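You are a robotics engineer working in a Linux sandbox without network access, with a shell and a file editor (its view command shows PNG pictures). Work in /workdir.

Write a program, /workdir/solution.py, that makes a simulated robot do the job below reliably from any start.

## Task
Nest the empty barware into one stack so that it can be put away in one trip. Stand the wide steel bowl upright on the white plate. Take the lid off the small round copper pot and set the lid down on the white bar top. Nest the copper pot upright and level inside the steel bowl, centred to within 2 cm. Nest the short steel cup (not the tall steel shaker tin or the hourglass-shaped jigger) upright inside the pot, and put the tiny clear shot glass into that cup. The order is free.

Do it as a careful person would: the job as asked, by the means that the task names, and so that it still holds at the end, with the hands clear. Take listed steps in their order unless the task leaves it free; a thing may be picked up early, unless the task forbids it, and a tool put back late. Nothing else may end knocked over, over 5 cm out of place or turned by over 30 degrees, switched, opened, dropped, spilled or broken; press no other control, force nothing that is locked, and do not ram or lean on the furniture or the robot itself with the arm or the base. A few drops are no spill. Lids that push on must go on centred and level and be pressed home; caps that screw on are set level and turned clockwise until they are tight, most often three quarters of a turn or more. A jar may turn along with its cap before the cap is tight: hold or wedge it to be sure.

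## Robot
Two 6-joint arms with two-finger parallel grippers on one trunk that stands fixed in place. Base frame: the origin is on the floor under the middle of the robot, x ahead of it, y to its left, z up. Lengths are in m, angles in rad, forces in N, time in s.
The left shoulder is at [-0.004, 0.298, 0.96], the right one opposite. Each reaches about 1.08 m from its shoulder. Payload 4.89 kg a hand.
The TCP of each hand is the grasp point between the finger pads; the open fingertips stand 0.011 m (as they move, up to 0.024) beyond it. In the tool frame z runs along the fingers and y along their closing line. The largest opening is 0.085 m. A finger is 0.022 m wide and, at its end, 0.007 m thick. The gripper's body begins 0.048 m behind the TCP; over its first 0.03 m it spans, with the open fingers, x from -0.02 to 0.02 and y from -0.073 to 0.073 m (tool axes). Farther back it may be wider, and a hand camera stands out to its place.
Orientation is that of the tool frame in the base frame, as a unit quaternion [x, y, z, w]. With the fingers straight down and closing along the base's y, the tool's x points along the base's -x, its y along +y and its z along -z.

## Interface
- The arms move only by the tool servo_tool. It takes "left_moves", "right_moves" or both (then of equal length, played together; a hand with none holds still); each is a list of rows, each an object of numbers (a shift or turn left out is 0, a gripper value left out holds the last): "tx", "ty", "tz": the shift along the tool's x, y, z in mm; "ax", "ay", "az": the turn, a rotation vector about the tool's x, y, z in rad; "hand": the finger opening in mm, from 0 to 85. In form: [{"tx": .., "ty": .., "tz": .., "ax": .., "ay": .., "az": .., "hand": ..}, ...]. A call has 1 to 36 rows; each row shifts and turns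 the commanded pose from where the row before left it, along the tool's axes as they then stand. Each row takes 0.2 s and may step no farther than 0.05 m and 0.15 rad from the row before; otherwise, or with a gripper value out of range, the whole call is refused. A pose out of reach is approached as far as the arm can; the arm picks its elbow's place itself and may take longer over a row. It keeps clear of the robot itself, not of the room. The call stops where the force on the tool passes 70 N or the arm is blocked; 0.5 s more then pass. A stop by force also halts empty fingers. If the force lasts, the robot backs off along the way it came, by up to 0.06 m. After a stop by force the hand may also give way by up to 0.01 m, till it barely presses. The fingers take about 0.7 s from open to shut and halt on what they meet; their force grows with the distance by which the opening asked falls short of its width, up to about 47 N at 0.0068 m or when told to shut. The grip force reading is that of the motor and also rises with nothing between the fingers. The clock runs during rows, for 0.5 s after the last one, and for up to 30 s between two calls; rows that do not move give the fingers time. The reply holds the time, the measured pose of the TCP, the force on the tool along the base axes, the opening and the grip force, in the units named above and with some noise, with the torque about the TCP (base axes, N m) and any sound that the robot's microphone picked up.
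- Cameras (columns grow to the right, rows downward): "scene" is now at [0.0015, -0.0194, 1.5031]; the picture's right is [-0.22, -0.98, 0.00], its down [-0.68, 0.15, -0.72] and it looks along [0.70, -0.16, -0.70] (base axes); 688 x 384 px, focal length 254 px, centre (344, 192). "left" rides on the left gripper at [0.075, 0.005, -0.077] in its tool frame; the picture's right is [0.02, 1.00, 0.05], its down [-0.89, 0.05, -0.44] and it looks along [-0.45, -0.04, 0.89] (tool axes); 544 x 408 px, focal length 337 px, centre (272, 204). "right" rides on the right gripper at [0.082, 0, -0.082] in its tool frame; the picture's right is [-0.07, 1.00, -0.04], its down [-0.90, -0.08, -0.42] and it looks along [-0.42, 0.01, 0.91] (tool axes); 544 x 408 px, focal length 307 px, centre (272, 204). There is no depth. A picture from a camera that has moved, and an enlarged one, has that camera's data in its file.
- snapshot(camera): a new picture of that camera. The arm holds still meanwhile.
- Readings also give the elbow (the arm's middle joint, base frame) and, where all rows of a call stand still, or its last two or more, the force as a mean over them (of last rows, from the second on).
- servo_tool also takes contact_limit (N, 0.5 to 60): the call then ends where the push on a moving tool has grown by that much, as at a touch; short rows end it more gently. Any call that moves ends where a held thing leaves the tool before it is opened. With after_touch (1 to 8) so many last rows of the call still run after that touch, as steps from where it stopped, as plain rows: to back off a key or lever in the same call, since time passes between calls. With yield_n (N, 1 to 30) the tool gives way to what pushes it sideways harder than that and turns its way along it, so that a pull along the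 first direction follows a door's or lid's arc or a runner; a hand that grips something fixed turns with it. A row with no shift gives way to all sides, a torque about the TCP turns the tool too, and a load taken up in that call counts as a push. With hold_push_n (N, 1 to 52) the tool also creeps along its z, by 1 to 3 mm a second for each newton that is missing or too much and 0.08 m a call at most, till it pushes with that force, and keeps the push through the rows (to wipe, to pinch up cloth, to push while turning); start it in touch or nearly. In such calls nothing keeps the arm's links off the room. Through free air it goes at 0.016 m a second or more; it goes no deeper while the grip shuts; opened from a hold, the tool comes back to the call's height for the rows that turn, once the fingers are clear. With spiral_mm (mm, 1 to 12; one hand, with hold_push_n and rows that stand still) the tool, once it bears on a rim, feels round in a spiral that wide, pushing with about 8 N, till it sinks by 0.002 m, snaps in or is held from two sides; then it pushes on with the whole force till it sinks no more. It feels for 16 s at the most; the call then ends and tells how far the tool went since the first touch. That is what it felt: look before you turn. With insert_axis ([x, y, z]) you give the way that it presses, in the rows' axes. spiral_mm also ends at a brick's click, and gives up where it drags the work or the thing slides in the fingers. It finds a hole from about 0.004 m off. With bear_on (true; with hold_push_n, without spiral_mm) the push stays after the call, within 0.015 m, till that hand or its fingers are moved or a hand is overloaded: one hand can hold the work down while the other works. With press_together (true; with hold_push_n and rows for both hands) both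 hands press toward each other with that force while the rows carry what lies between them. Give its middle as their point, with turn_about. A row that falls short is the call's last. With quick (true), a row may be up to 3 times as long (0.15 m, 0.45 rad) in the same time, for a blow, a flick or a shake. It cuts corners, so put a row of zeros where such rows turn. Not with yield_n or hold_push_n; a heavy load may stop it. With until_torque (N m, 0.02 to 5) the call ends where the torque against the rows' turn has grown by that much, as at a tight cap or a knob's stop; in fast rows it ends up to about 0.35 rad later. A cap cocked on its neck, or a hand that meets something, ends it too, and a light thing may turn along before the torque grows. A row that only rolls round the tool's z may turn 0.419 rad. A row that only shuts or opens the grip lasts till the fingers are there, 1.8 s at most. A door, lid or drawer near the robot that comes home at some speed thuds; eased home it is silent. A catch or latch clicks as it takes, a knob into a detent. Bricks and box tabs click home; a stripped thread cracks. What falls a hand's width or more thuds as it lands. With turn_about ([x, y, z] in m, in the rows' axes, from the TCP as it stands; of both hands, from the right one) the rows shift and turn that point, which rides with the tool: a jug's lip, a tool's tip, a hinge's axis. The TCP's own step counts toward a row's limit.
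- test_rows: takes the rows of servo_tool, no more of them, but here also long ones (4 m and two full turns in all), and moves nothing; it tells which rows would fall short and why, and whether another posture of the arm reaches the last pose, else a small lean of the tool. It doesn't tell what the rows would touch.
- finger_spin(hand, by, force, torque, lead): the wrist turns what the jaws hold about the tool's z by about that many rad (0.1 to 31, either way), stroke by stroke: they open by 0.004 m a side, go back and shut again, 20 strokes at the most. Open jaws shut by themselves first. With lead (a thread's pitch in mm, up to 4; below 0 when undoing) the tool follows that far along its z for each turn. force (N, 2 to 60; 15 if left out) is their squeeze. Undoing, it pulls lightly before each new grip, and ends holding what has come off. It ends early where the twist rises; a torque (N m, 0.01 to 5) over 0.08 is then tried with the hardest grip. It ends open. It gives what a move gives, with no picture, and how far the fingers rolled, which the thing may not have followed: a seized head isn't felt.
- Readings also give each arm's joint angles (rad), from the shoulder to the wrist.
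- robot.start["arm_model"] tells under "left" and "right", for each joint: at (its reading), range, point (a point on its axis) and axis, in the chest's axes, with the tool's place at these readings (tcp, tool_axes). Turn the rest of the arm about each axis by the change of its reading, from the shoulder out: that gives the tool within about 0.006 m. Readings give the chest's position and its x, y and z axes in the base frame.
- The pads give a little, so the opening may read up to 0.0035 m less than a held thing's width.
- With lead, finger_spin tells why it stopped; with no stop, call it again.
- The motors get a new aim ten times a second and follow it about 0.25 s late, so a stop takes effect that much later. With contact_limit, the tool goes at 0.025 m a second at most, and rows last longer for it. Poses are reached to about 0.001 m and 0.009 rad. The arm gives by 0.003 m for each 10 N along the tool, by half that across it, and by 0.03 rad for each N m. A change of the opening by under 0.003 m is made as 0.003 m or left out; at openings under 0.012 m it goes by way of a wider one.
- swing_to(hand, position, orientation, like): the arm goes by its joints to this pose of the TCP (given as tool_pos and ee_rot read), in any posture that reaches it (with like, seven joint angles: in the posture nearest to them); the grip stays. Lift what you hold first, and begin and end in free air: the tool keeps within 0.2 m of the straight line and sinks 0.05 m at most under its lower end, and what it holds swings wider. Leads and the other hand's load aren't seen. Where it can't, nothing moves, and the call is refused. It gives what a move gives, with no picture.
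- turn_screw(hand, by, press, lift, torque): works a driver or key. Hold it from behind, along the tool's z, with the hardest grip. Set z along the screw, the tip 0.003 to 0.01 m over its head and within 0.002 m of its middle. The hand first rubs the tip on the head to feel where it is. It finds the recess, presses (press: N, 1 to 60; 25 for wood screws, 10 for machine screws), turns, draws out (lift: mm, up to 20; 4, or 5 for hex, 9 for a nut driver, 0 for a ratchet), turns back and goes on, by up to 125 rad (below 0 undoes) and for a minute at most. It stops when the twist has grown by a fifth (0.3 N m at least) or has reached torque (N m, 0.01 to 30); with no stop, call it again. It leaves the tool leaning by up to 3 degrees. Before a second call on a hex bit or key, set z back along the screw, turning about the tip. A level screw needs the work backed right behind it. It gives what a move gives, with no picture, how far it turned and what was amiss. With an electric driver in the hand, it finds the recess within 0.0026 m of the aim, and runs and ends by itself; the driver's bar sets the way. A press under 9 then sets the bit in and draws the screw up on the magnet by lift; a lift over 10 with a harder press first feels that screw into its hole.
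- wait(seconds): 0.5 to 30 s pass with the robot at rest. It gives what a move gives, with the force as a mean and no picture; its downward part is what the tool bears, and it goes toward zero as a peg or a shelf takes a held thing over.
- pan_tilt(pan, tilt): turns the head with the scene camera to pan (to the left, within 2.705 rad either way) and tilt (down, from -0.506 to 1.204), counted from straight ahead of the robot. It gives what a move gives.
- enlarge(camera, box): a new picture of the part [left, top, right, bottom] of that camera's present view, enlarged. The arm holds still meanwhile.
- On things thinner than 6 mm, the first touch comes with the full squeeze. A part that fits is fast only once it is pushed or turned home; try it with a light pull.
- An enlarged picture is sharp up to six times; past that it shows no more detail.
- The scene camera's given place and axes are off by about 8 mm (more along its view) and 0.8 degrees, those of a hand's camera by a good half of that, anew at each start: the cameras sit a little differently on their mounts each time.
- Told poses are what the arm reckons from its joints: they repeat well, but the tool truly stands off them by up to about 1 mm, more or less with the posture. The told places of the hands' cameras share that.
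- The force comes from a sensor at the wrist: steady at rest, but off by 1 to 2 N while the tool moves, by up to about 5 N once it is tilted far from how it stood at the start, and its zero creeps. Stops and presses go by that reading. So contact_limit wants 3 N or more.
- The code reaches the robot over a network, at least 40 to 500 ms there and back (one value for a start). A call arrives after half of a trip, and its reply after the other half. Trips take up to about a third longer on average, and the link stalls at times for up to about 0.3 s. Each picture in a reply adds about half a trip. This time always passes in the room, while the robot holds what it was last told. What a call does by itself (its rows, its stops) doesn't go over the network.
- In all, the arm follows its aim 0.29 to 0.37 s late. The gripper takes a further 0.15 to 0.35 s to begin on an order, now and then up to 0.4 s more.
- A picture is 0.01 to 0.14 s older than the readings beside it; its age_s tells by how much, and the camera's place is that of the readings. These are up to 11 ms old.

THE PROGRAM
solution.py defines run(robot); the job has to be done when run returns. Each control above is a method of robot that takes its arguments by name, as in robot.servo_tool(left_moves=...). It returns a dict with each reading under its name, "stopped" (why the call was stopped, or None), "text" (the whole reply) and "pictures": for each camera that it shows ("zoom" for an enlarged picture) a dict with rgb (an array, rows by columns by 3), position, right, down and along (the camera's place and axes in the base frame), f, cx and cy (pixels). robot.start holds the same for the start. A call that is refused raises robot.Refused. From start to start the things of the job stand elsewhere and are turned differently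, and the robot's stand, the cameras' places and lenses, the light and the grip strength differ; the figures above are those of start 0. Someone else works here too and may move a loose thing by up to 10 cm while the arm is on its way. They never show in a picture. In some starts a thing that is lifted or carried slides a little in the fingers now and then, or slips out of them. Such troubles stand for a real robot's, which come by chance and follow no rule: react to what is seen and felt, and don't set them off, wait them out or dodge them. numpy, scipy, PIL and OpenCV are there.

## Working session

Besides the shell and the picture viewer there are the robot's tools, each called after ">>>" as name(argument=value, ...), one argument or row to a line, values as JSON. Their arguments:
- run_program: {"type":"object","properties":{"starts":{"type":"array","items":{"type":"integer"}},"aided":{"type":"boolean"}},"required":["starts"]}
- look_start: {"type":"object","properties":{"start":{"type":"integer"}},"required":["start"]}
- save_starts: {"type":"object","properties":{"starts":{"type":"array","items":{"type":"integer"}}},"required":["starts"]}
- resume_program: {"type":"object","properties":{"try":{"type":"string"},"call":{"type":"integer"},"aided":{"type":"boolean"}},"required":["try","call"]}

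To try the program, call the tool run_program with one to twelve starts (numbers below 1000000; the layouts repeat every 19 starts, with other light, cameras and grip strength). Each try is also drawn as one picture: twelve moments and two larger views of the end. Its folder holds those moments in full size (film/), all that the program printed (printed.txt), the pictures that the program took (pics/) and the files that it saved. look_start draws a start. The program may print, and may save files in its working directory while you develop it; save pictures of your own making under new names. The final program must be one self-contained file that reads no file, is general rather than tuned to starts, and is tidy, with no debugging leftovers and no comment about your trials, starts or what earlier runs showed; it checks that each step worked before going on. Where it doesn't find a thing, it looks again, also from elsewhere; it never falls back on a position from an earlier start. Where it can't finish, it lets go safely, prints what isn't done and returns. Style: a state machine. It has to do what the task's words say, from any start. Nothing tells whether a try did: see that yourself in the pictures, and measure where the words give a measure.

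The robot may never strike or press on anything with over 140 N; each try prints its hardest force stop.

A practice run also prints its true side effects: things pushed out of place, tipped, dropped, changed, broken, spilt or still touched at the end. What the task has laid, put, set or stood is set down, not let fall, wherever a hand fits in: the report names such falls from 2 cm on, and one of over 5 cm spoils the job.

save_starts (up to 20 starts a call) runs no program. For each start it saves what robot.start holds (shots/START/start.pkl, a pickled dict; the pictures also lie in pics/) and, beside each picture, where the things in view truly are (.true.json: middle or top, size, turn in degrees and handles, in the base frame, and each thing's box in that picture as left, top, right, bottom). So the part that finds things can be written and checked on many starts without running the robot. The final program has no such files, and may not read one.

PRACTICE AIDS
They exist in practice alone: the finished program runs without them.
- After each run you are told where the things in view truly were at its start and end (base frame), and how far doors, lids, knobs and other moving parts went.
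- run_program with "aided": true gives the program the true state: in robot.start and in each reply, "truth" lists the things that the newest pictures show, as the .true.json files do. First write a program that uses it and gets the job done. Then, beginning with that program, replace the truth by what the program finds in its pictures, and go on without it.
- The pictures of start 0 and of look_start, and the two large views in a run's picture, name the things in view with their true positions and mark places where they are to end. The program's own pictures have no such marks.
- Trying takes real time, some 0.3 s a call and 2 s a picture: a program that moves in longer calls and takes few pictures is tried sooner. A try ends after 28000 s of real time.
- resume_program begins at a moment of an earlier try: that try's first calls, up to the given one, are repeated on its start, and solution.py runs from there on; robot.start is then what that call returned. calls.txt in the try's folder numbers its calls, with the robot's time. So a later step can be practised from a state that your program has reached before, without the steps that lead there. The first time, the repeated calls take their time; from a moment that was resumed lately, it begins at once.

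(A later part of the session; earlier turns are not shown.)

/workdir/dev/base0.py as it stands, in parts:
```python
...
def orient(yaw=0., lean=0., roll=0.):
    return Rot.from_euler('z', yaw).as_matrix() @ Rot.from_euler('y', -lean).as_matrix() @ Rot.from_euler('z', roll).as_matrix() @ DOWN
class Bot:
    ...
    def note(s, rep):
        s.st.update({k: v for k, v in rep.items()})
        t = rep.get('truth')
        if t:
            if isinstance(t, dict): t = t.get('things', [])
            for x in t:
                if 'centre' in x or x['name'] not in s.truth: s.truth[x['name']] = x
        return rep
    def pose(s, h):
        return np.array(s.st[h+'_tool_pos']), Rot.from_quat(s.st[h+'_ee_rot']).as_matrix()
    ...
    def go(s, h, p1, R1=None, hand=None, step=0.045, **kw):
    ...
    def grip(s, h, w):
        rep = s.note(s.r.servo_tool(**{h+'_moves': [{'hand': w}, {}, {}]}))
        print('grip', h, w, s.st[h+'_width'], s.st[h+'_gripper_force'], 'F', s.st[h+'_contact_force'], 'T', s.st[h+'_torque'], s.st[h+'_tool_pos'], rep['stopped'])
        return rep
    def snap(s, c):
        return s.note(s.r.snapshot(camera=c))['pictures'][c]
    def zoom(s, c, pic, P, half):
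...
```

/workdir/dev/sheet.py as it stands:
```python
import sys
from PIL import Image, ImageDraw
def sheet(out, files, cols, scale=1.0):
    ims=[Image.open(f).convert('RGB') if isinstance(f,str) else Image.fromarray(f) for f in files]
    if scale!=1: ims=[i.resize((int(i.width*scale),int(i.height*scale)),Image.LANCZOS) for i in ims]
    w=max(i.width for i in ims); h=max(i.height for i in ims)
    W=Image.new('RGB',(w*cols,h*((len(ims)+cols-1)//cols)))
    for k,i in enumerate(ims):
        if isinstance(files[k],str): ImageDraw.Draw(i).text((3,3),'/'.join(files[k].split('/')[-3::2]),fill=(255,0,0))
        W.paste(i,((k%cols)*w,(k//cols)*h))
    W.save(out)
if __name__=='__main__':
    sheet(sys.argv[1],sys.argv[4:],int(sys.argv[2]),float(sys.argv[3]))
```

View /workdir/pics/a.png

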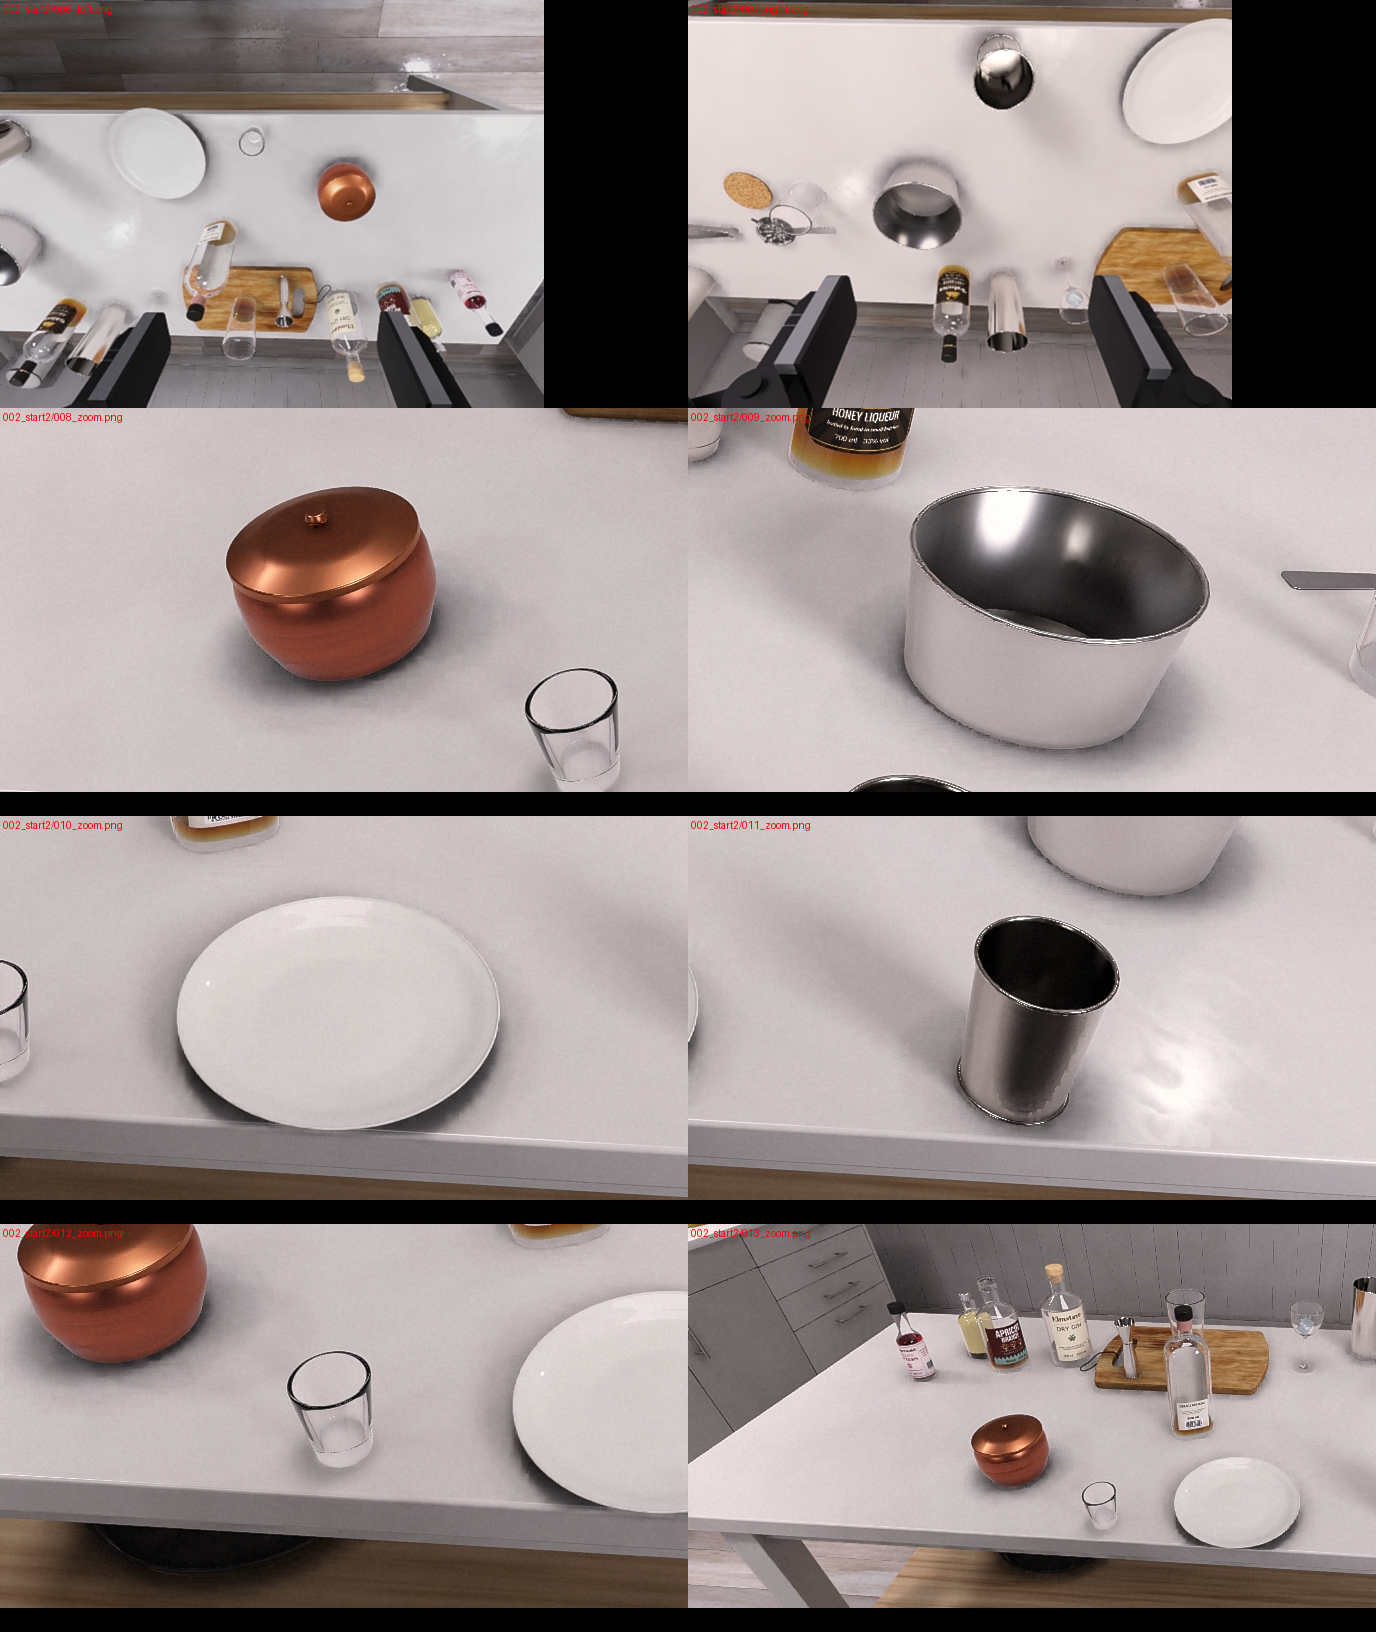

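View /workdir/pics/b.png

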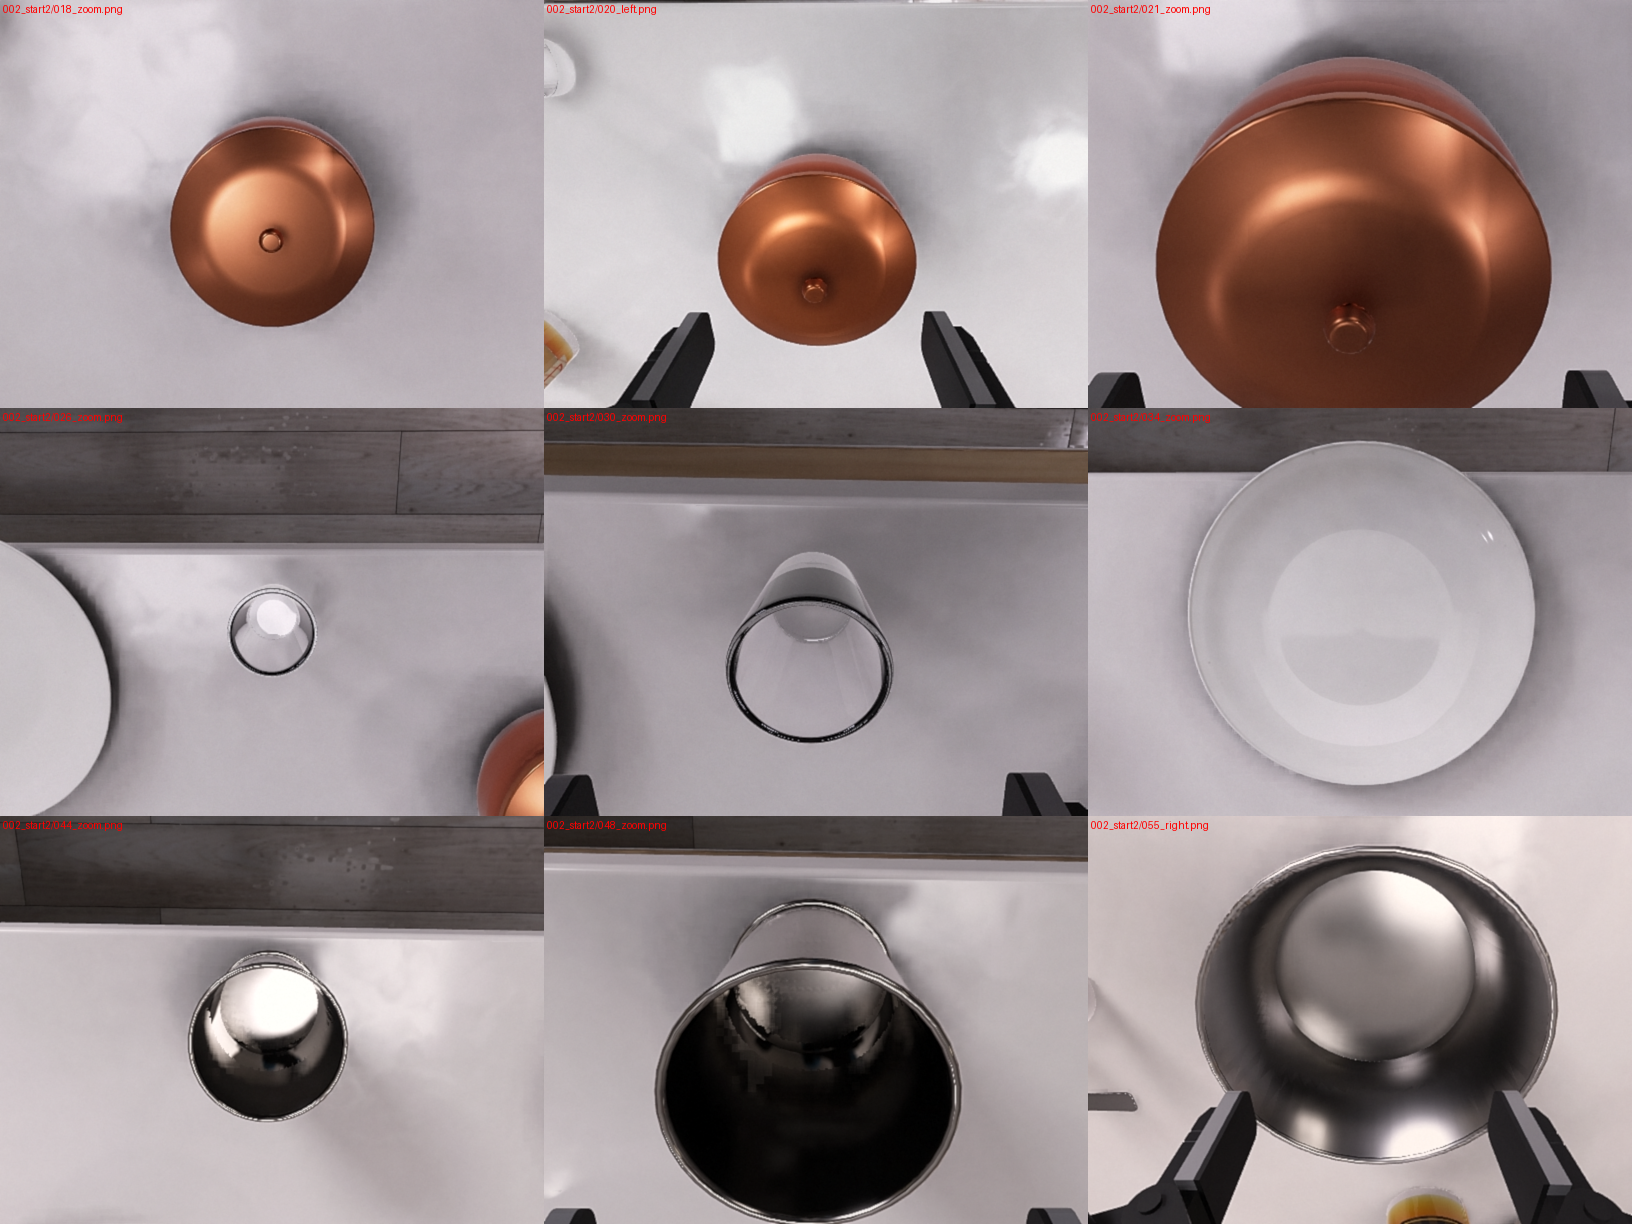

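```bash
cd /workdir && cat dev/base0.py > solution.py && cat >> solution.py <<'EOF'
def run(robot):
    b = Bot(robot)
    T = dict(b.truth)
    zt = T['white bar top']['top'][2]
    def C(n): return np.array(T[n]['centre'][:2]+[zt])
    def tr(*ns):
        for n in ns: print('   ', b.truth[n])
    b.go('right', [0.45,-0.45,1.4], orient(0,0.2))
    b.go('left', [0.6,0.0,1.47], orient(0,0))
    b.note(robot.pan_tilt(pan=0, tilt=0.0))
    sc = b.snap('scene')
    for w in (85, 50, 25, 0):
        b.grip('left', w); b.zoom('scene', sc, [0.6,0,1.53], 0.1)
    b.go('left', [0.6,0.0,1.47], orient(np.pi/2,0)); b.zoom('scene', sc, [0.6,0,1.56], 0.13)
    b.go('left', [0.5,0.35,1.35], orient(0,0))
    b.note(robot.pan_tilt(pan=0, tilt=0.6)); sc = b.snap('scene')
    # bowl, pinched on its left side
    h='right'; c=C('steel ice bowl'); pl=C('side plate'); off=np.array([0,0.080,0.09-0.004])
    b.go(h, c+off+[0,0,0.1], orient(), hand=30); b.go(h, c+off, orient()); b.snap(h)
    b.grip(h,0); b.go(h, c+off+[0,0,0.03], orient(), step=0.01); b.snap(h); tr('steel ice bowl')
    b.go(h, c+off+[0,0,0.14], orient()); b.go(h, pl+off+[0,0,0.14], orient()); b.zoom('scene', sc, pl+[0,0,0.18], 0.15); tr('steel ice bowl')
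    b.go(h, pl+off+[0,0,0.03], orient()); rep=b.go(h, pl+off+[0,0,-0.01], orient(), step=0.002, contact_limit=4); print(rep['text']); b.snap(h); tr('steel ice bowl')
    b.grip(h,30); b.go(h, pl+off+[0,0,0.2], orient()); b.snap(h); tr('steel ice bowl','side plate')
    b.go(h, [0.5,-0.35,1.35], orient())
    # lid
    h='left'; c=C('copper pot')
    b.go(h, c+[0,0,0.2], orient(), hand=35); b.go(h, c+[0,0,0.125], orient()); b.go(h, c+[0,0,0.09], orient(), step=0.002, contact_limit=3)
    p=b.pose(h)[0]; b.go(h, p+[0,0,0.004], orient()); pic=b.snap(h); b.grip(h,0); b.zoom(h,pic,c+[0,0,0.09],0.03); p=b.pose(h)[0]
    b.go(h, p+[0,0,0.04], orient(), step=0.01); b.snap(h); b.zoom('scene', sc, c+[0,0,0.08], 0.1); tr('copper lid','copper pot')
    q=p+[0,0.16,0]; b.go(h, q+[0,0,0.04], orient()); b.go(h, q+[0,0,-0.05], orient()); b.go(h, q+[0,0,-0.09], orient(), step=0.002, contact_limit=3); b.grip(h,35)
    b.go(h, q+[0,0,0.08], orient()); b.snap(h); tr('copper lid')
    b.go(h, c+[0,0,0.2], orient()); b.snap(h); b.zoom('scene', sc, c+[0,0,0.04], 0.08)
    # pot
    off=np.array([0,0.051,0.072+0.004])
    b.go(h, c+off+[0,0,0.05], orient(), hand=25); b.go(h, c+off, orient()); b.grip(h,0); b.snap(h); tr('copper pot')
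    b.go(h, c+off+[0,0,0.03], orient(), step=0.01); b.snap(h); tr('copper pot')
    b.go(h, c+off+[0,0,0.13], orient()); b.go(h, pl+off+[0,0,0.13], orient()); b.zoom('scene', sc, pl+[0,0,0.15], 0.12); tr('copper pot')
    b.go(h, pl+off+[0,0,0.04], orient()); b.go(h, pl+off+[0,0,-0.01], orient(), step=0.002, contact_limit=4); b.snap(h); b.zoom('scene', sc, pl+[0,0,0.1], 0.1); tr('copper pot')
    b.grip(h,20); b.go(h, pl+off+[0,0,0.2], orient()); b.snap(h); tr('copper pot','steel ice bowl')
    b.go(h, [0.5,0.35,1.35], orient()); b.zoom('scene', sc, pl+[0,0,0.1], 0.1)
EOF
```

```text
(no output)
```

>>> run_program(
  starts=[2],
  aided=true,
)

```text
start 2: the program ran to its end; ended at 104 s after 70 calls; force stops 0; side effects: none; picture: runs/003_start2/film.png
truly, at the start (base frame, m): steel ice bowl middle [0.827, -0.412, 0.943], turned 119.0 degrees; side plate middle [0.615, 0.041, 0.908], turned 92.0 degrees; copper lid middle [0.694, 0.426, 0.98], turned -13.0 degrees; white bar top top [0.892, -0.089, 0.898], turned -93.0 degrees; copper pot middle [0.694, 0.426, 0.934], turned -13.0 degrees; steel julep cup middle [0.565, -0.261, 0.952], turned -108.0 degrees; shot glass middle [0.58, 0.245, 0.928], turned 27.0 degrees
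truly, at the end (base frame, m): steel ice bowl middle [0.615, 0.041, 0.95], turned 122.0 degrees; side plate middle [0.615, 0.041, 0.908], turned 92.0 degrees; copper lid middle [0.694, 0.586, 0.913], turned -14.0 degrees; white bar top top [0.892, -0.089, 0.898], turned -93.0 degrees; copper pot middle [0.614, 0.041, 0.944], turned -14.0 degrees; ice bowl top [0.615, 0.041, 0.908], turned 122.0 degrees; steel julep cup middle [0.565, -0.261, 0.952], turned -108.0 degrees; copper pot top [0.614, 0.04, 0.912], turned -14.0 degrees; shot glass middle [0.58, 0.245, 0.928], turned 27.0 degrees; orange curacao bottle cap middle [0.82, 0.14, 1.14], turned 110.0 degrees
  0.1  0.2] rot [ 0.    -0.004 -0.002] F [0.2, -0.5, 0.0] T [0.09, 0.02, 0.0] w 0.0248 0.0 t 78.8
grip left 0 0.0055 57.5 F [0.0, -0.9, -0.2] T [0.25, 0.07, -0.01] [0.6935, 0.4772, 0.9733] None
    {'name': 'copper pot', 'centre': [0.693, 0.424, 0.937], 'size': [0.112, 0.109, 0.072], 'yaw': -14.0, 'tilt': 4, 'foot_top_z': [0.896, 0.977]}
go left [0.694 0.477 1.004] err [0.7 0.3 1. ] rot [-0.004  0.006  0.006] F [0.2, -0.8, -4.1] T [0.27, 0.03, -0.01] w 0.0055 57.0 t 83.2
    {'name': 'copper pot', 'centre': [0.695, 0.424, 0.969], 'size': [0.112, 0.109, 0.072], 'yaw': -14.0, 'tilt': 4, 'foot_top_z': [0.928, 1.01]}
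go left [0.694 0.477 1.104] err [-0.5  0.1  0. ] rot [-0.002  0.    -0.004] F [0.2, -0.5, -4.3] T [0.26, 0.04, -0.01] w 0.0055 57.3 t 85.1
go left [0.615 0.092 1.104] err [1.3 0.3 0.4] rot [-0.002  0.    -0.004] F [-0.5, -0.3, -3.6] T [0.21, -0.06, 0.0] w 0.0055 57.4 t 88.6
zoom [272, 166, 386, 252] ['zoom'] (384, 688, 3) 1223.6 411.0 116.1 None
    {'name': 'copper pot', 'centre': [0.616, 0.04, 1.068], 'size': [0.112, 0.109, 0.072], 'yaw': -14.0, 'tilt': 4, 'foot_top_z': [1.027, 1.108]}
go left [0.615 0.092 1.014] err [-0.6 -0.3 -0.2] rot [0.004 0.    0.008] F [0.0, -0.4, -3.9] T [0.23, 0.01, 0.0] w 0.0055 57.5 t 91.4
STOP stopped in row 18 (left hand): the force on the tool changed by as much as was asked; the commanded pose now lies on the row's line, as far along as the tool got
go left [0.615 0.092 0.964] err [-0.2  0.5 19.6] rot [ 0.     0.    -0.002] F [-0.1, -0.4, -2.0] T [0.24, 0.03, 0.0] w 0.0055 57.7 t 95.7
zoom [283, 188, 376, 257] ['zoom'] (384, 688, 3) 1525.1 424.7 22.3 None
    {'name': 'copper pot', 'centre': [0.614, 0.04, 0.947], 'size': [0.112, 0.109, 0.072], 'yaw': -14.0, 'tilt': 4, 'foot_top_z': [0.906, 0.987]}
grip left 20 0.02 0.2 F [-0.2, -0.3, -0.1] T [0.04, -0.03, -0.01] [0.614, 0.0922, 0.9838] None
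go left [0.615 0.092 1.174] err [ 0.8  0.1 -0.1] rot [ 0.     0.    -0.002] F [0.0, -0.4, -0.4] T [0.05, 0.01, -0.01] w 0.02 0.0 t 100.4
    {'name': 'copper pot', 'centre': [0.614, 0.041, 0.944], 'size': [0.112, 0.109, 0.072], 'yaw': -14.0, 'tilt': 0, 'foot_top_z': [0.908, 0.98]}
    {'name': 'steel ice bowl', 'centre': [0.615, 0.041, 0.95], 'size': [0.168, 0.168, 0.09], 'yaw': 122.0, 'tilt': 0, 'foot_top_z': [0.904, 0.995]}
go left [0.5  0.35 1.35] err [-1.2 -0.3 -0.7] rot [-0.004  0.002 -0.002] F [0.0, -1.3, -0.5] T [0.17, 0.0, -0.01] w 0.02 0.0 t 103.3
zoom [283, 188, 376, 257] ['zoom'] (384, 688, 3) 1525.1 424.7 22.3 None
```

```bash
cd /workdir; grep -E "^(go|grip|STOP|    \{|sound)" runs/003_start2/printed.txt | sed -E "s/rot \[[^]]*\]//; s/'size': \[[^]]*\], //" | head -52; P=runs/003_start2/pics; F=$(ls $P/*.png | tail -n +4); python3 dev/sheet.py pics/a.png 2 1 $(echo "$F" | head -6);  python3 dev/sheet.py pics/b.png 4 0.7 $(echo "$F" | tail -n +8 | head -16)
```

```text
go right [ 0.45 -0.45  1.4 ] err [ 0.   0.4 -0.1]  F [-0.2, 0.1, 0.3] T [-0.02, -0.03, -0.01] w 0.0851 0.0 t 2.4
go left [0.6  0.   1.47] err [-97.8  64.6 -69.5]  F [-0.4, -0.3, 0.2] T [0.04, -0.04, 0.01] w 0.0851 0.0 t 4.4
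grip left 85 0.0851 0.2 F [0.2, -0.3, 0.0] T [0.04, 0.02, 0.0] [0.5024, 0.0653, 1.3999] None
grip left 50 0.0504 0.0 F [-0.1, -0.2, -0.1] T [0.03, 0.0, -0.01] [0.5024, 0.0653, 1.3999] None
grip left 25 0.0253 0.0 F [0.2, -0.4, -0.1] T [0.06, 0.03, -0.01] [0.5024, 0.0653, 1.3999] None
grip left 0 0.0 42.6 F [0.0, -0.4, -0.3] T [0.05, 0.0, -0.01] [0.5024, 0.0653, 1.3999] None
go left [0.6  0.   1.47] err [-96.7  64.4 -70.4]  F [0.4, -0.9, -0.2] T [0.13, 0.07, 0.0] w 0.0 43.2 t 17.0
go left [0.5  0.35 1.35] err [-0.1 -0.2  0. ]  F [0.5, -1.1, -0.2] T [0.18, 0.06, 0.0] w 0.0 42.8 t 19.8
go right [ 0.827 -0.332  1.084] err [-0.3 -1.4 -0.7]  F [-0.9, -0.2, 0.2] T [0.05, -0.13, 0.01] w 0.0304 0.1 t 25.2
go right [ 0.827 -0.332  0.984] err [ 0.1 -0.3 -0.3]  F [-0.4, -0.4, 0.4] T [0.07, -0.05, 0.0] w 0.0304 0.0 t 26.7
grip right 0 0.0048 56.4 F [-1.8, -1.5, 7.4] T [-1.44, -0.01, -0.25] [0.827, -0.3337, 0.9883] None
go right [ 0.827 -0.332  1.014] err [ 1.1  0.2 -5. ]  F [0.2, 1.1, -2.8] T [0.02, 0.02, -0.02] w 0.0037 54.7 t 30.8
    {'name': 'steel ice bowl', 'centre': [0.833, -0.403, 0.955], 'yaw': 124.0, 'tilt': 10, 'foot_top_z': [0.89, 1.02]}
go right [ 0.827 -0.332  1.124] err [-1.1  1.   0.1]  F [0.3, 0.7, -4.2] T [0.22, 0.06, 0.02] w 0.0037 55.5 t 32.7
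go right [0.615 0.121 1.124] err [ 2.9 -1.  -4. ]  F [-0.1, -0.3, -3.8] T [0.37, 0.02, 0.0] w 0.0037 55.1 t 36.8
    {'name': 'steel ice bowl', 'centre': [0.622, 0.046, 1.069], 'yaw': 123.0, 'tilt': 8, 'foot_top_z': [1.009, 1.129]}
go right [0.615 0.121 1.014] err [0.1 1.6 0. ]  F [0.1, -0.1, -3.8] T [0.33, 0.05, 0.0] w 0.0037 54.8 t 39.6
STOP stopped in row 6 (right hand): the force on the tool changed by as much as was asked; the commanded pose now lies on the row's line, as far along as the tool got
go right [0.615 0.121 0.974] err [ 0.   1.2 34.4]  F [-0.3, 0.2, -2.9] T [0.12, -0.04, 0.0] w 0.0037 54.9 t 41.5
    {'name': 'steel ice bowl', 'centre': [0.619, 0.048, 0.958], 'yaw': 123.0, 'tilt': 7, 'foot_top_z': [0.898, 1.017]}
grip right 30 0.0299 0.1 F [-0.3, 0.2, 0.6] T [-0.03, -0.04, 0.0] [0.6151, 0.1223, 1.0085] None
go right [0.615 0.121 1.184] err [-0.2 -0.8  0.7]  F [-0.1, 0.0, 0.2] T [-0.02, 0.01, -0.01] w 0.0299 0.0 t 45.8
    {'name': 'steel ice bowl', 'centre': [0.615, 0.041, 0.95], 'yaw': 122.0, 'tilt': 0, 'foot_top_z': [0.904, 0.995]}
    {'name': 'side plate', 'centre': [0.615, 0.041, 0.908], 'yaw': 92.0, 'tilt': 0, 'foot_top_z': [0.898, 0.918]}
go right [ 0.5  -0.35  1.35] err [-2.7  1.1  1.5]  F [0.1, 0.1, 0.3] T [-0.01, 0.03, -0.01] w 0.0299 0.0 t 49.5
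go left [0.694 0.426 1.098] err [ 0.  -0.5  0. ]  F [-0.4, -0.5, -0.3] T [0.06, -0.04, -0.01] w 0.0347 0.0 t 52.0
go left [0.694 0.426 1.023] err [-0.1  0.   0.5]  F [-0.2, -0.9, 0.2] T [0.13, -0.01, 0.0] w 0.0347 0.1 t 53.2
STOP stopped in row 10 (left hand): the force on the tool changed by as much as was asked; the commanded pose now lies on the row's line, as far along as the tool got
go left [0.694 0.426 0.988] err [ 0.1  0.2 19.9]  F [-0.3, -0.3, 0.7] T [0.05, -0.01, 0.01] w 0.0347 0.1 t 56.0
go left [0.6941 0.4262 1.0119] err [-0.4  0.2  0. ]  F [-0.3, -0.4, -0.6] T [0.06, -0.03, -0.01] w 0.0347 0.0 t 57.1
grip left 0 0.0129 59.0 F [-0.3, -0.7, -0.7] T [0.09, -0.03, -0.01] [0.6937, 0.4264, 1.0119] None
go left [0.6937 0.4264 1.0519] err [ 0.8 -0.3 -0.3]  F [-0.3, -0.6, -1.3] T [0.09, -0.04, -0.02] w 0.0129 58.7 t 62.0
    {'name': 'copper lid', 'centre': [0.695, 0.425, 1.02], 'yaw': -14.0, 'tilt': 1, 'foot_top_z': [1.004, 1.037]}
    {'name': 'copper pot', 'centre': [0.694, 0.426, 0.934], 'yaw': -13.0, 'tilt': 0, 'foot_top_z': [0.898, 0.97]}
go left [0.6937 0.5864 1.0519] err [0.4 0.3 1.6]  F [-0.3, -1.2, -0.9] T [0.17, -0.05, 0.0] w 0.0129 59.0 t 64.6
go left [0.6937 0.5864 0.9619] err [ 0.1 -0.2 -0.7]  F [0.0, -0.7, -0.4] T [0.09, 0.01, 0.01] w 0.0129 58.6 t 66.0
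STOP stopped in row 11 (left hand): the force on the tool changed by as much as was asked; the commanded pose now lies on the row's line, as far along as the tool got
go left [0.6937 0.5864 0.9219] err [-0.5 -0.1 23. ]  F [0.0, -0.7, 0.6] T [0.12, -0.01, 0.0] w 0.0129 58.8 t 69.0
grip left 35 0.0347 0.1 F [-0.2, -0.3, 0.1] T [0.04, -0.02, 0.0] [0.6932, 0.5862, 0.9449] None
go left [0.6937 0.5864 1.0919] err [0.6 0.6 0.4]  F [0.3, -0.2, -0.8] T [0.04, 0.04, -0.02] w 0.0347 0.1 t 72.6
    {'name': 'copper lid', 'centre': [0.694, 0.586, 0.913], 'yaw': -14.0, 'tilt': 0, 'foot_top_z': [0.898, 0.929]}
go left [0.694 0.426 1.098] err [-1.3 -0.5 -0.8]  F [0.2, 0.5, -0.4] T [-0.06, 0.03, 0.0] w 0.0347 0.0 t 74.7
go left [0.694 0.477 1.024] err [ 0.6 -0.1  0.2]  F [0.0, -0.2, -0.2] T [0.04, 0.0, 0.0] w 0.0248 0.0 t 77.5
go left [0.694 0.477 0.974] err [-0.4  0.1  0.2]  F [0.2, -0.5, 0.0] T [0.09, 0.02, 0.0] w 0.0248 0.0 t 78.8
grip left 0 0.0055 57.5 F [0.0, -0.9, -0.2] T [0.25, 0.07, -0.01] [0.6935, 0.4772, 0.9733] None
    {'name': 'copper pot', 'centre': [0.693, 0.424, 0.937], 'yaw': -14.0, 'tilt': 4, 'foot_top_z': [0.896, 0.977]}
go left [0.694 0.477 1.004] err [0.7 0.3 1. ]  F [0.2, -0.8, -4.1] T [0.27, 0.03, -0.01] w 0.0055 57.0 t 83.2
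    {'name': 'copper pot', 'centre': [0.695, 0.424, 0.969], 'yaw': -14.0, 'tilt': 4, 'foot_top_z': [0.928, 1.01]}
go left [0.694 0.477 1.104] err [-0.5  0.1  0. ]  F [0.2, -0.5, -4.3] T [0.26, 0.04, -0.01] w 0.0055 57.3 t 85.1
go left [0.615 0.092 1.104] err [1.3 0.3 0.4]  F [-0.5, -0.3, -3.6] T [0.21, -0.06, 0.0] w 0.0055 57.4 t 88.6
    {'name': 'copper pot', 'centre': [0.616, 0.04, 1.068], 'yaw': -14.0, 'tilt': 4, 'foot_top_z': [1.027, 1.108]}
go left [0.615 0.092 1.014] err [-0.6 -0.3 -0.2]  F [0.0, -0.4, -3.9] T [0.23, 0.01, 0.0] w 0.0055 57.5 t 91.4
```

View /workdir/pics/a.png

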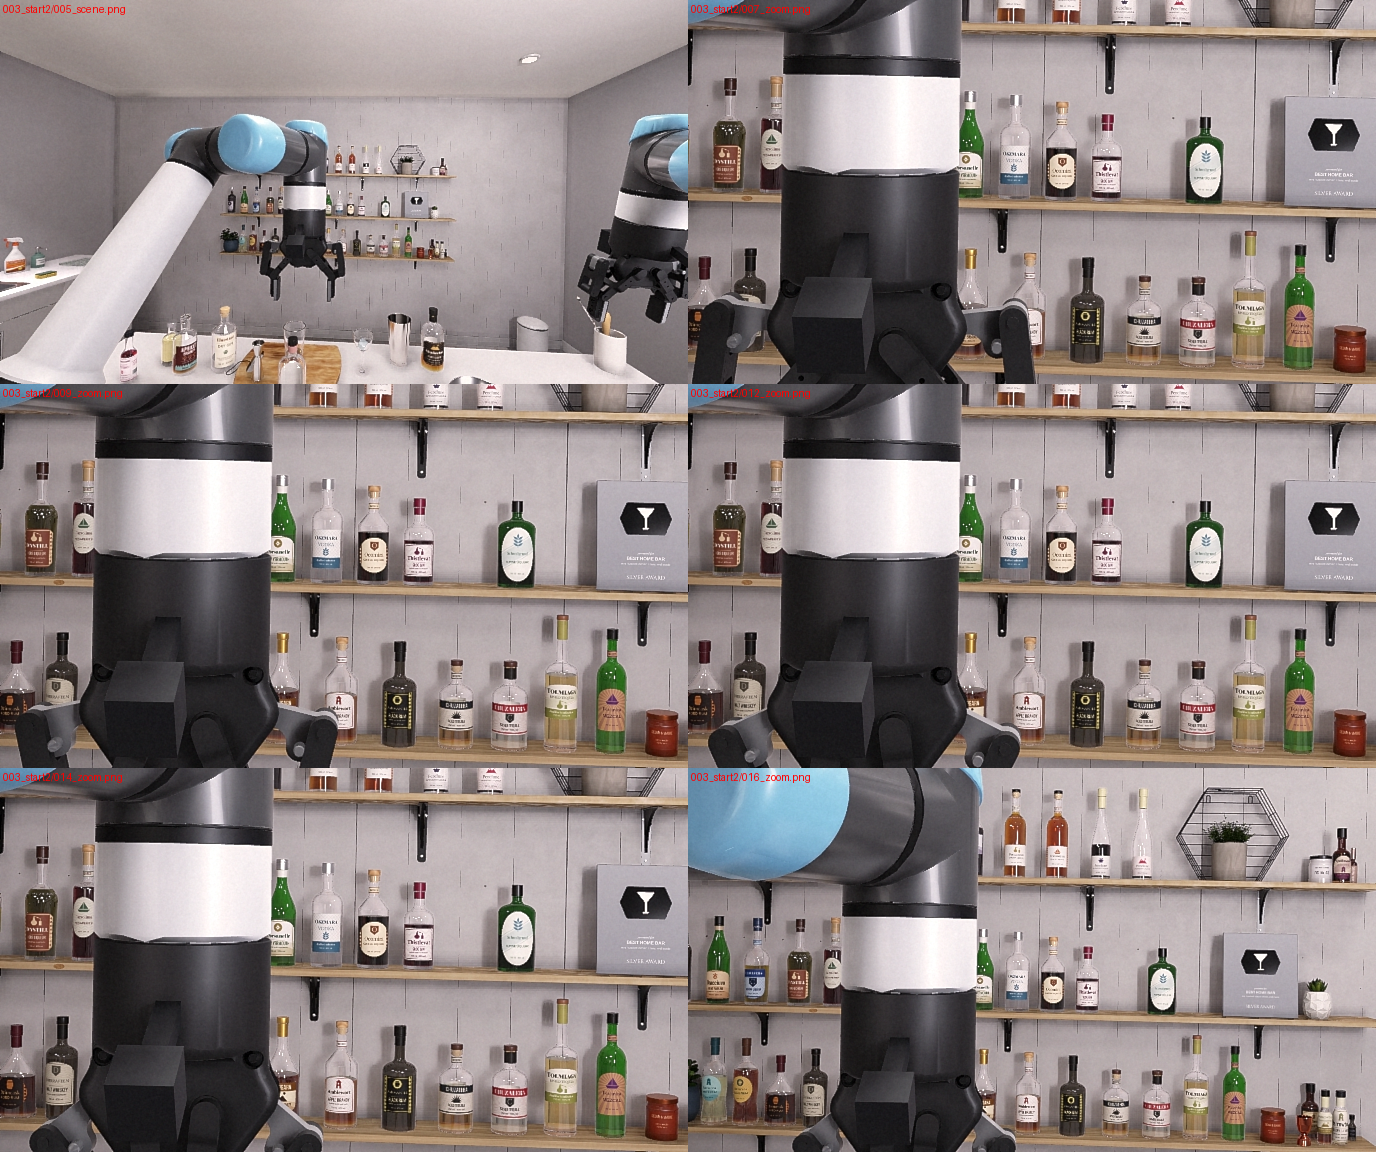

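View /workdir/pics/b.png

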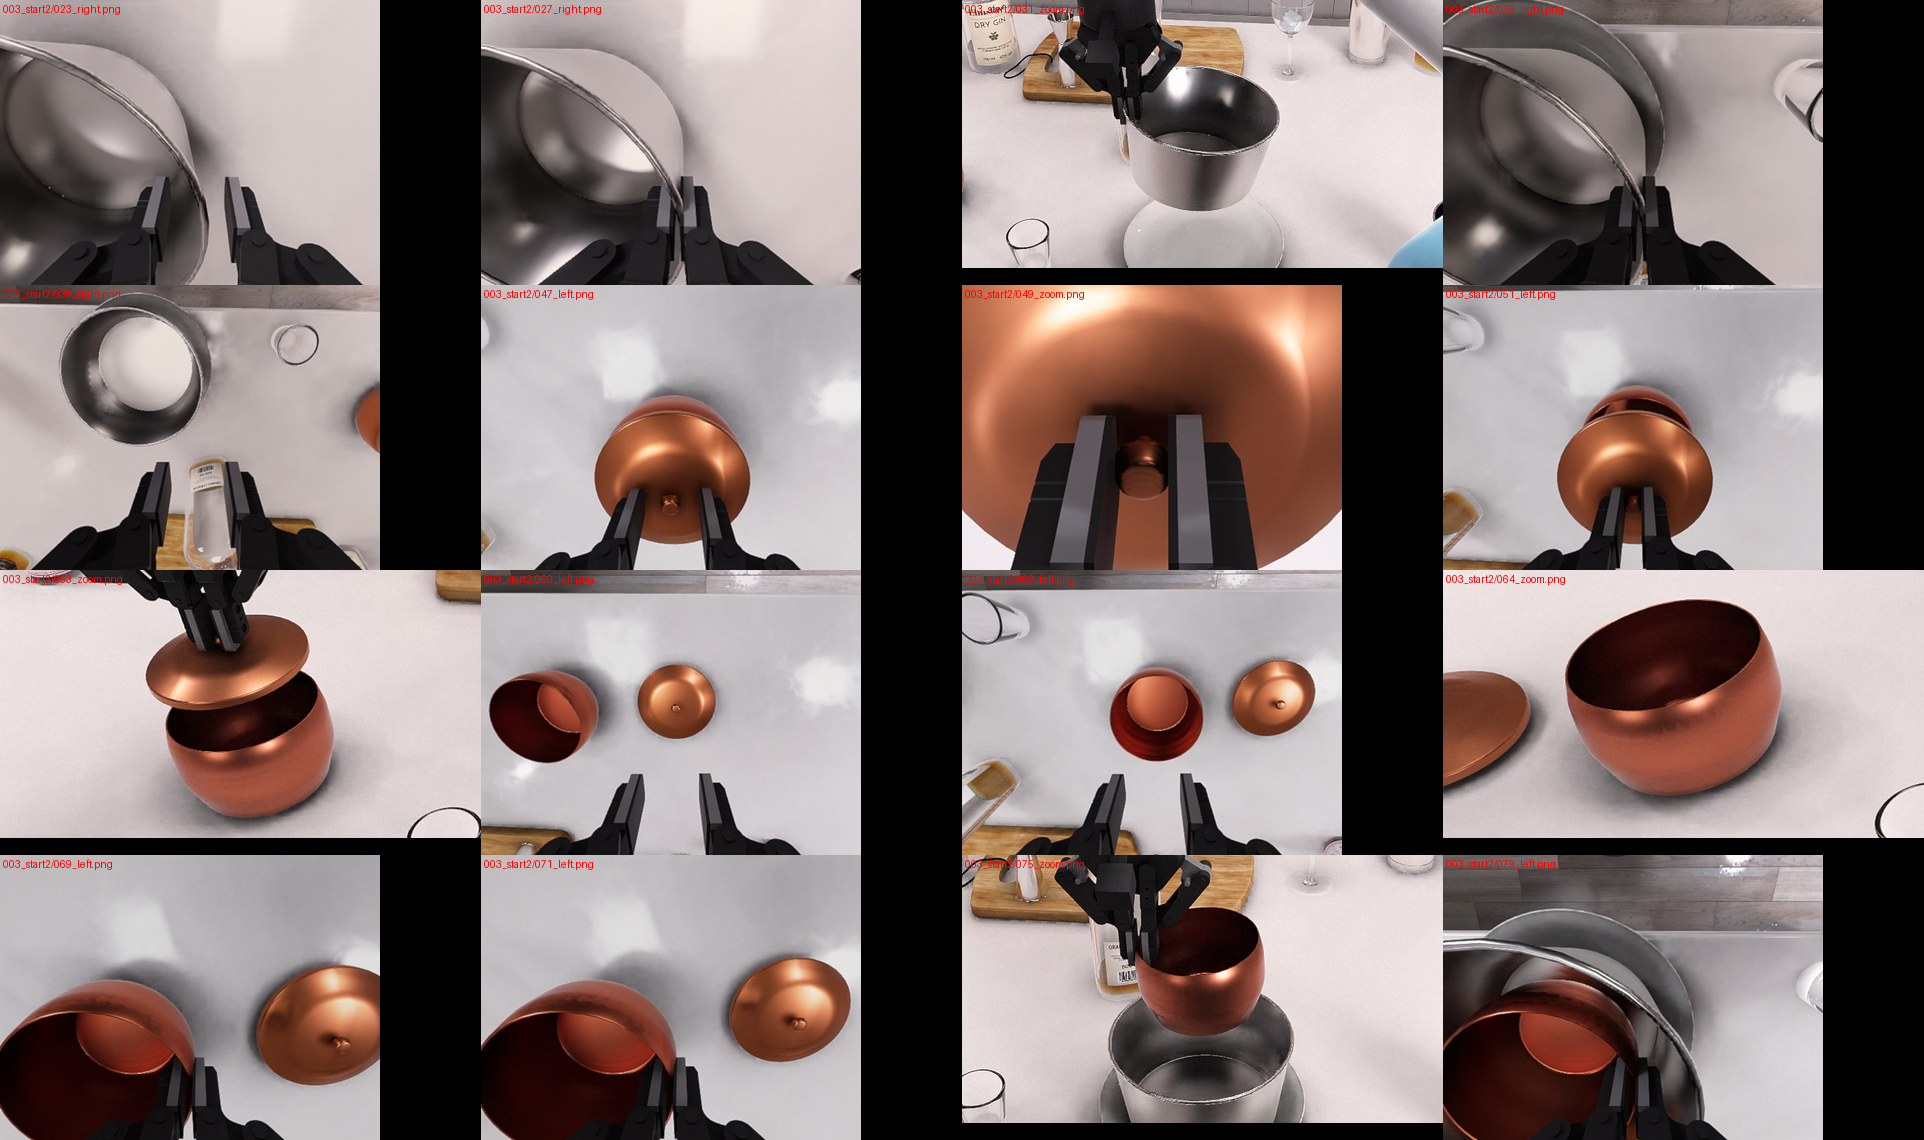

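```bash
cd /workdir && cat dev/base0.py > solution.py && cat >> solution.py <<'EOF'
def run(robot):
    b = Bot(robot)
    sc = b.snap('scene')
    T = dict(b.truth)
    zt = 0.898
    def C(n): return np.array(b.truth[n]['centre'][:2]+[zt])
    def tr(*ns):
        for n in ns: print('   ', b.truth[n])
    b.go('left', [0.45,0.1,1.38], orient(0.22,0))
    b.note(robot.pan_tilt(pan=0.24, tilt=0.2))
    sc = b.snap('scene')
    for w in (85, 50, 25, 0):
        b.grip('left', w); b.zoom('scene', sc, [0.45,0.1,1.42], 0.075)
    b.go('left', [0.45,0.1,1.38], orient(0.22+np.pi/2,0)); b.zoom('scene', sc, [0.45,0.1,1.46], 0.12)
    b.go('left', [0.5,0.35,1.35], orient(0,0))
    b.note(robot.pan_tilt(pan=0, tilt=0.6)); sc = b.snap('scene')
    h='right'; c=C('steel julep cup'); pl=C('copper pot'); off=np.array([0,-0.039,0.108+0.002])
    R=Rot.from_euler('x',0.06).as_matrix()@orient()
    b.go(h, c+off+[0,0,0.1], R, hand=25); b.go(h, c+off, R); b.snap(h)
    b.grip(h,0); b.go(h, c+off+[0,0,0.03], R, step=0.01); b.snap(h); tr('steel julep cup')
    b.go(h, c+off+[0,0,0.13], R); b.go(h, pl+off+[0,0,0.13], R); b.zoom('scene', sc, pl+[0,0,0.15], 0.15); tr('steel julep cup')
    b.go(h, pl+off+[0,0,0.04], R); rep=b.go(h, pl+off+[0,0,-0.0], R, step=0.002, contact_limit=4); b.snap(h); tr('steel julep cup')
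    b.grip(h,25); b.go(h, pl+off+[0,0,0.15], R); b.snap(h); tr('steel julep cup','copper pot')
    b.go(h, [0.5,-0.35,1.35], orient())
    # glass from inside
    h='left'; c=C('shot glass'); R=orient()
    b.go(h, c+[0,0,0.15], R, hand=10); b.go(h, c+[0,0,0.06], R, step=0.005, contact_limit=4)
    for w in (20,24,28,32,40): b.grip(h,w); tr('shot glass')
    b.snap(h); b.go(h, c+[0,0,0.08], R, step=0.005); b.snap(h); b.zoom('scene', sc, c+[0,0,0.06], 0.07); tr('shot glass')
    b.go(h, c+[0,0,0.05], R, step=0.002, contact_limit=3); b.grip(h,13); b.go(h, c+[0,0,0.15], R); b.snap(h); tr('shot glass')
    # from outside
    c=C('shot glass'); cup=C('steel julep cup')
    b.grip(h,65); b.go(h, c+[0,0,0.06+0.020-0.010], R); b.grip(h,43); tr('shot glass')
    b.go(h, c+[0,0,0.22], R); b.snap(h); tr('shot glass'); b.go(h, cup+[0,0,0.22], R); b.snap(h)
    b.go(h, cup+[0,0,0.08], R, step=0.004, contact_limit=4); b.snap(h); b.zoom('scene', sc, cup+[0,0,0.12], 0.07); tr('shot glass','steel julep cup')
    b.grip(h,53); tr('shot glass','steel julep cup'); b.go(h, cup+[0,0,0.22], R, step=0.01); b.snap(h); tr('shot glass','steel julep cup')
    b.go(h, cup+[0.08,0,0.25], R); p=b.snap(h); b.zoom(h,p,cup+[0,0,0.1],0.06)
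EOF
```

```text
(no output)
```

>>> resume_program(
  try="003_start2",
  call=70,
  aided=true,
)

```text
start 2: the program ran to its end; ended at 217 s after 64 calls; force stops 0; side effects: julep cup is still touched; picture: runs/004_start2/film.png
truly, at the start (base frame, m): steel ice bowl middle [0.827, -0.412, 0.943], turned 119.0 degrees; side plate middle [0.615, 0.041, 0.908], turned 92.0 degrees; copper lid middle [0.694, 0.426, 0.98], turned -13.0 degrees; white bar top top [0.892, -0.089, 0.898], turned -93.0 degrees; copper pot middle [0.694, 0.426, 0.934], turned -13.0 degrees; steel julep cup middle [0.565, -0.261, 0.952], turned -108.0 degrees; shot glass middle [0.58, 0.245, 0.928], turned 27.0 degrees
truly, at the end (base frame, m): steel ice bowl middle [0.615, 0.041, 0.95], turned 123.0 degrees; side plate middle [0.615, 0.041, 0.908], turned 92.0 degrees; white bar top top [0.892, -0.089, 0.898], turned -93.0 degrees; copper pot middle [0.614, 0.041, 0.944], turned -14.0 degrees; ice bowl top [0.615, 0.041, 0.908], turned 123.0 degrees; steel julep cup middle [0.694, 0.04, 1.11], turned -109.0 degrees; copper pot top [0.614, 0.041, 0.912], turned -14.0 degrees; shot glass middle [0.578, 0.209, 0.928], turned 22.0 degrees; orange curacao bottle cap middle [0.82, 0.14, 1.14], turned 110.0 degrees; orange curacao bottle middle [0.82, 0.14, 1.021], turned 110.0 degrees; stemmed cocktail glass middle [1.055, -0.083, 0.972], turned -146.0 degrees; steel jigger middle [0.986, 0.292, 0.979], turned -93.0 degrees; mixing glass middle [1.064, 0.178, 0.99], turned -93.0 degrees
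478] None
go left [0.579 0.245 0.968] err [-0.2  0.   0. ] rot [ 0.002 -0.002  0.004] F [0.2, -0.4, 0.1] T [0.06, 0.05, 0.01] w 0.0651 0.0 t 189.8
grip left 43 0.0432 0.0 F [0.0, -0.2, -0.3] T [0.03, 0.0, 0.01] [0.5789, 0.2451, 0.9681] None
    {'name': 'shot glass', 'centre': [0.578, 0.209, 0.928], 'size': [0.05, 0.049, 0.06], 'yaw': 22.0, 'tilt': 0, 'foot_top_z': [0.898, 0.958]}
go left [0.579 0.245 1.118] err [-0.2  0.1 -0.3] rot [ 0.    -0.004 -0.006] F [-0.3, -0.4, -0.6] T [0.07, -0.02, -0.01] w 0.0432 0.1 t 193.5
    {'name': 'shot glass', 'centre': [0.578, 0.209, 0.928], 'size': [0.05, 0.049, 0.06], 'yaw': 22.0, 'tilt': 0, 'foot_top_z': [0.898, 0.958]}
go left [0.615 0.04  1.118] err [ 0.3 -1.1  0.3] rot [0.002 0.002 0.004] F [0.1, -0.3, -0.3] T [0.03, 0.03, 0.0] w 0.0432 0.0 t 195.8
STOP stopped in row 31 (left hand): the force on the tool changed by as much as was asked; the commanded pose now lies on the row's line, as far along as the tool got
go left [0.615 0.04  0.978] err [ 1.3 -0.7 26. ] rot [-0.002  0.004 -0.006] F [0.0, -0.4, 0.7] T [0.03, 0.01, 0.0] w 0.0432 0.2 t 203.4
zoom [297, 193, 363, 242] ['zoom'] (384, 688, 3) 2147.6 453.7 -7.8 None
    {'name': 'shot glass', 'centre': [0.578, 0.209, 0.928], 'size': [0.05, 0.049, 0.06], 'yaw': 22.0, 'tilt': 0, 'foot_top_z': [0.898, 0.958]}
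    {'name': 'steel julep cup', 'centre': [0.616, 0.039, 0.966], 'size': [0.083, 0.083, 0.108], 'yaw': -110.0, 'tilt': 0, 'foot_top_z': [0.912, 1.02]}
grip left 53 0.0453 0.1 F [0.3, -0.5, 1.3] T [0.06, 0.07, 0.01] [0.6163, 0.0393, 1.0044] None
    {'name': 'shot glass', 'centre': [0.578, 0.209, 0.928], 'size': [0.05, 0.049, 0.06], 'yaw': 22.0, 'tilt': 0, 'foot_top_z': [0.898, 0.958]}
    {'name': 'steel julep cup', 'centre': [0.616, 0.039, 0.966], 'size': [0.083, 0.083, 0.108], 'yaw': -110.0, 'tilt': 0, 'foot_top_z': [0.912, 1.02]}
go left [0.615 0.04  1.118] err [-0.6  0.  -0.8] rot [0.006 0.004 0.004] F [0.0, -0.2, -2.1] T [0.03, 0.01, -0.01] w 0.0453 0.1 t 213.9
    {'name': 'shot glass', 'centre': [0.578, 0.209, 0.928], 'size': [0.05, 0.049, 0.06], 'yaw': 22.0, 'tilt': 0, 'foot_top_z': [0.898, 0.958]}
    {'name': 'steel julep cup', 'centre': [0.614, 0.04, 1.08], 'size': [0.083, 0.083, 0.108], 'yaw': -109.0, 'tilt': 0, 'foot_top_z': [1.025, 1.134]}
go left [0.695 0.04  1.148] err [-0.3  0.  -0.1] rot [-0.004 -0.006  0.004] F [-0.4, -0.8, -2.0] T [0.11, -0.03, -0.02] w 0.0453 0.1 t 215.6
zoom [172, 23, 382, 180] ['zoom'] (408, 544, 3) 736.3 259.0 469.5 None
```

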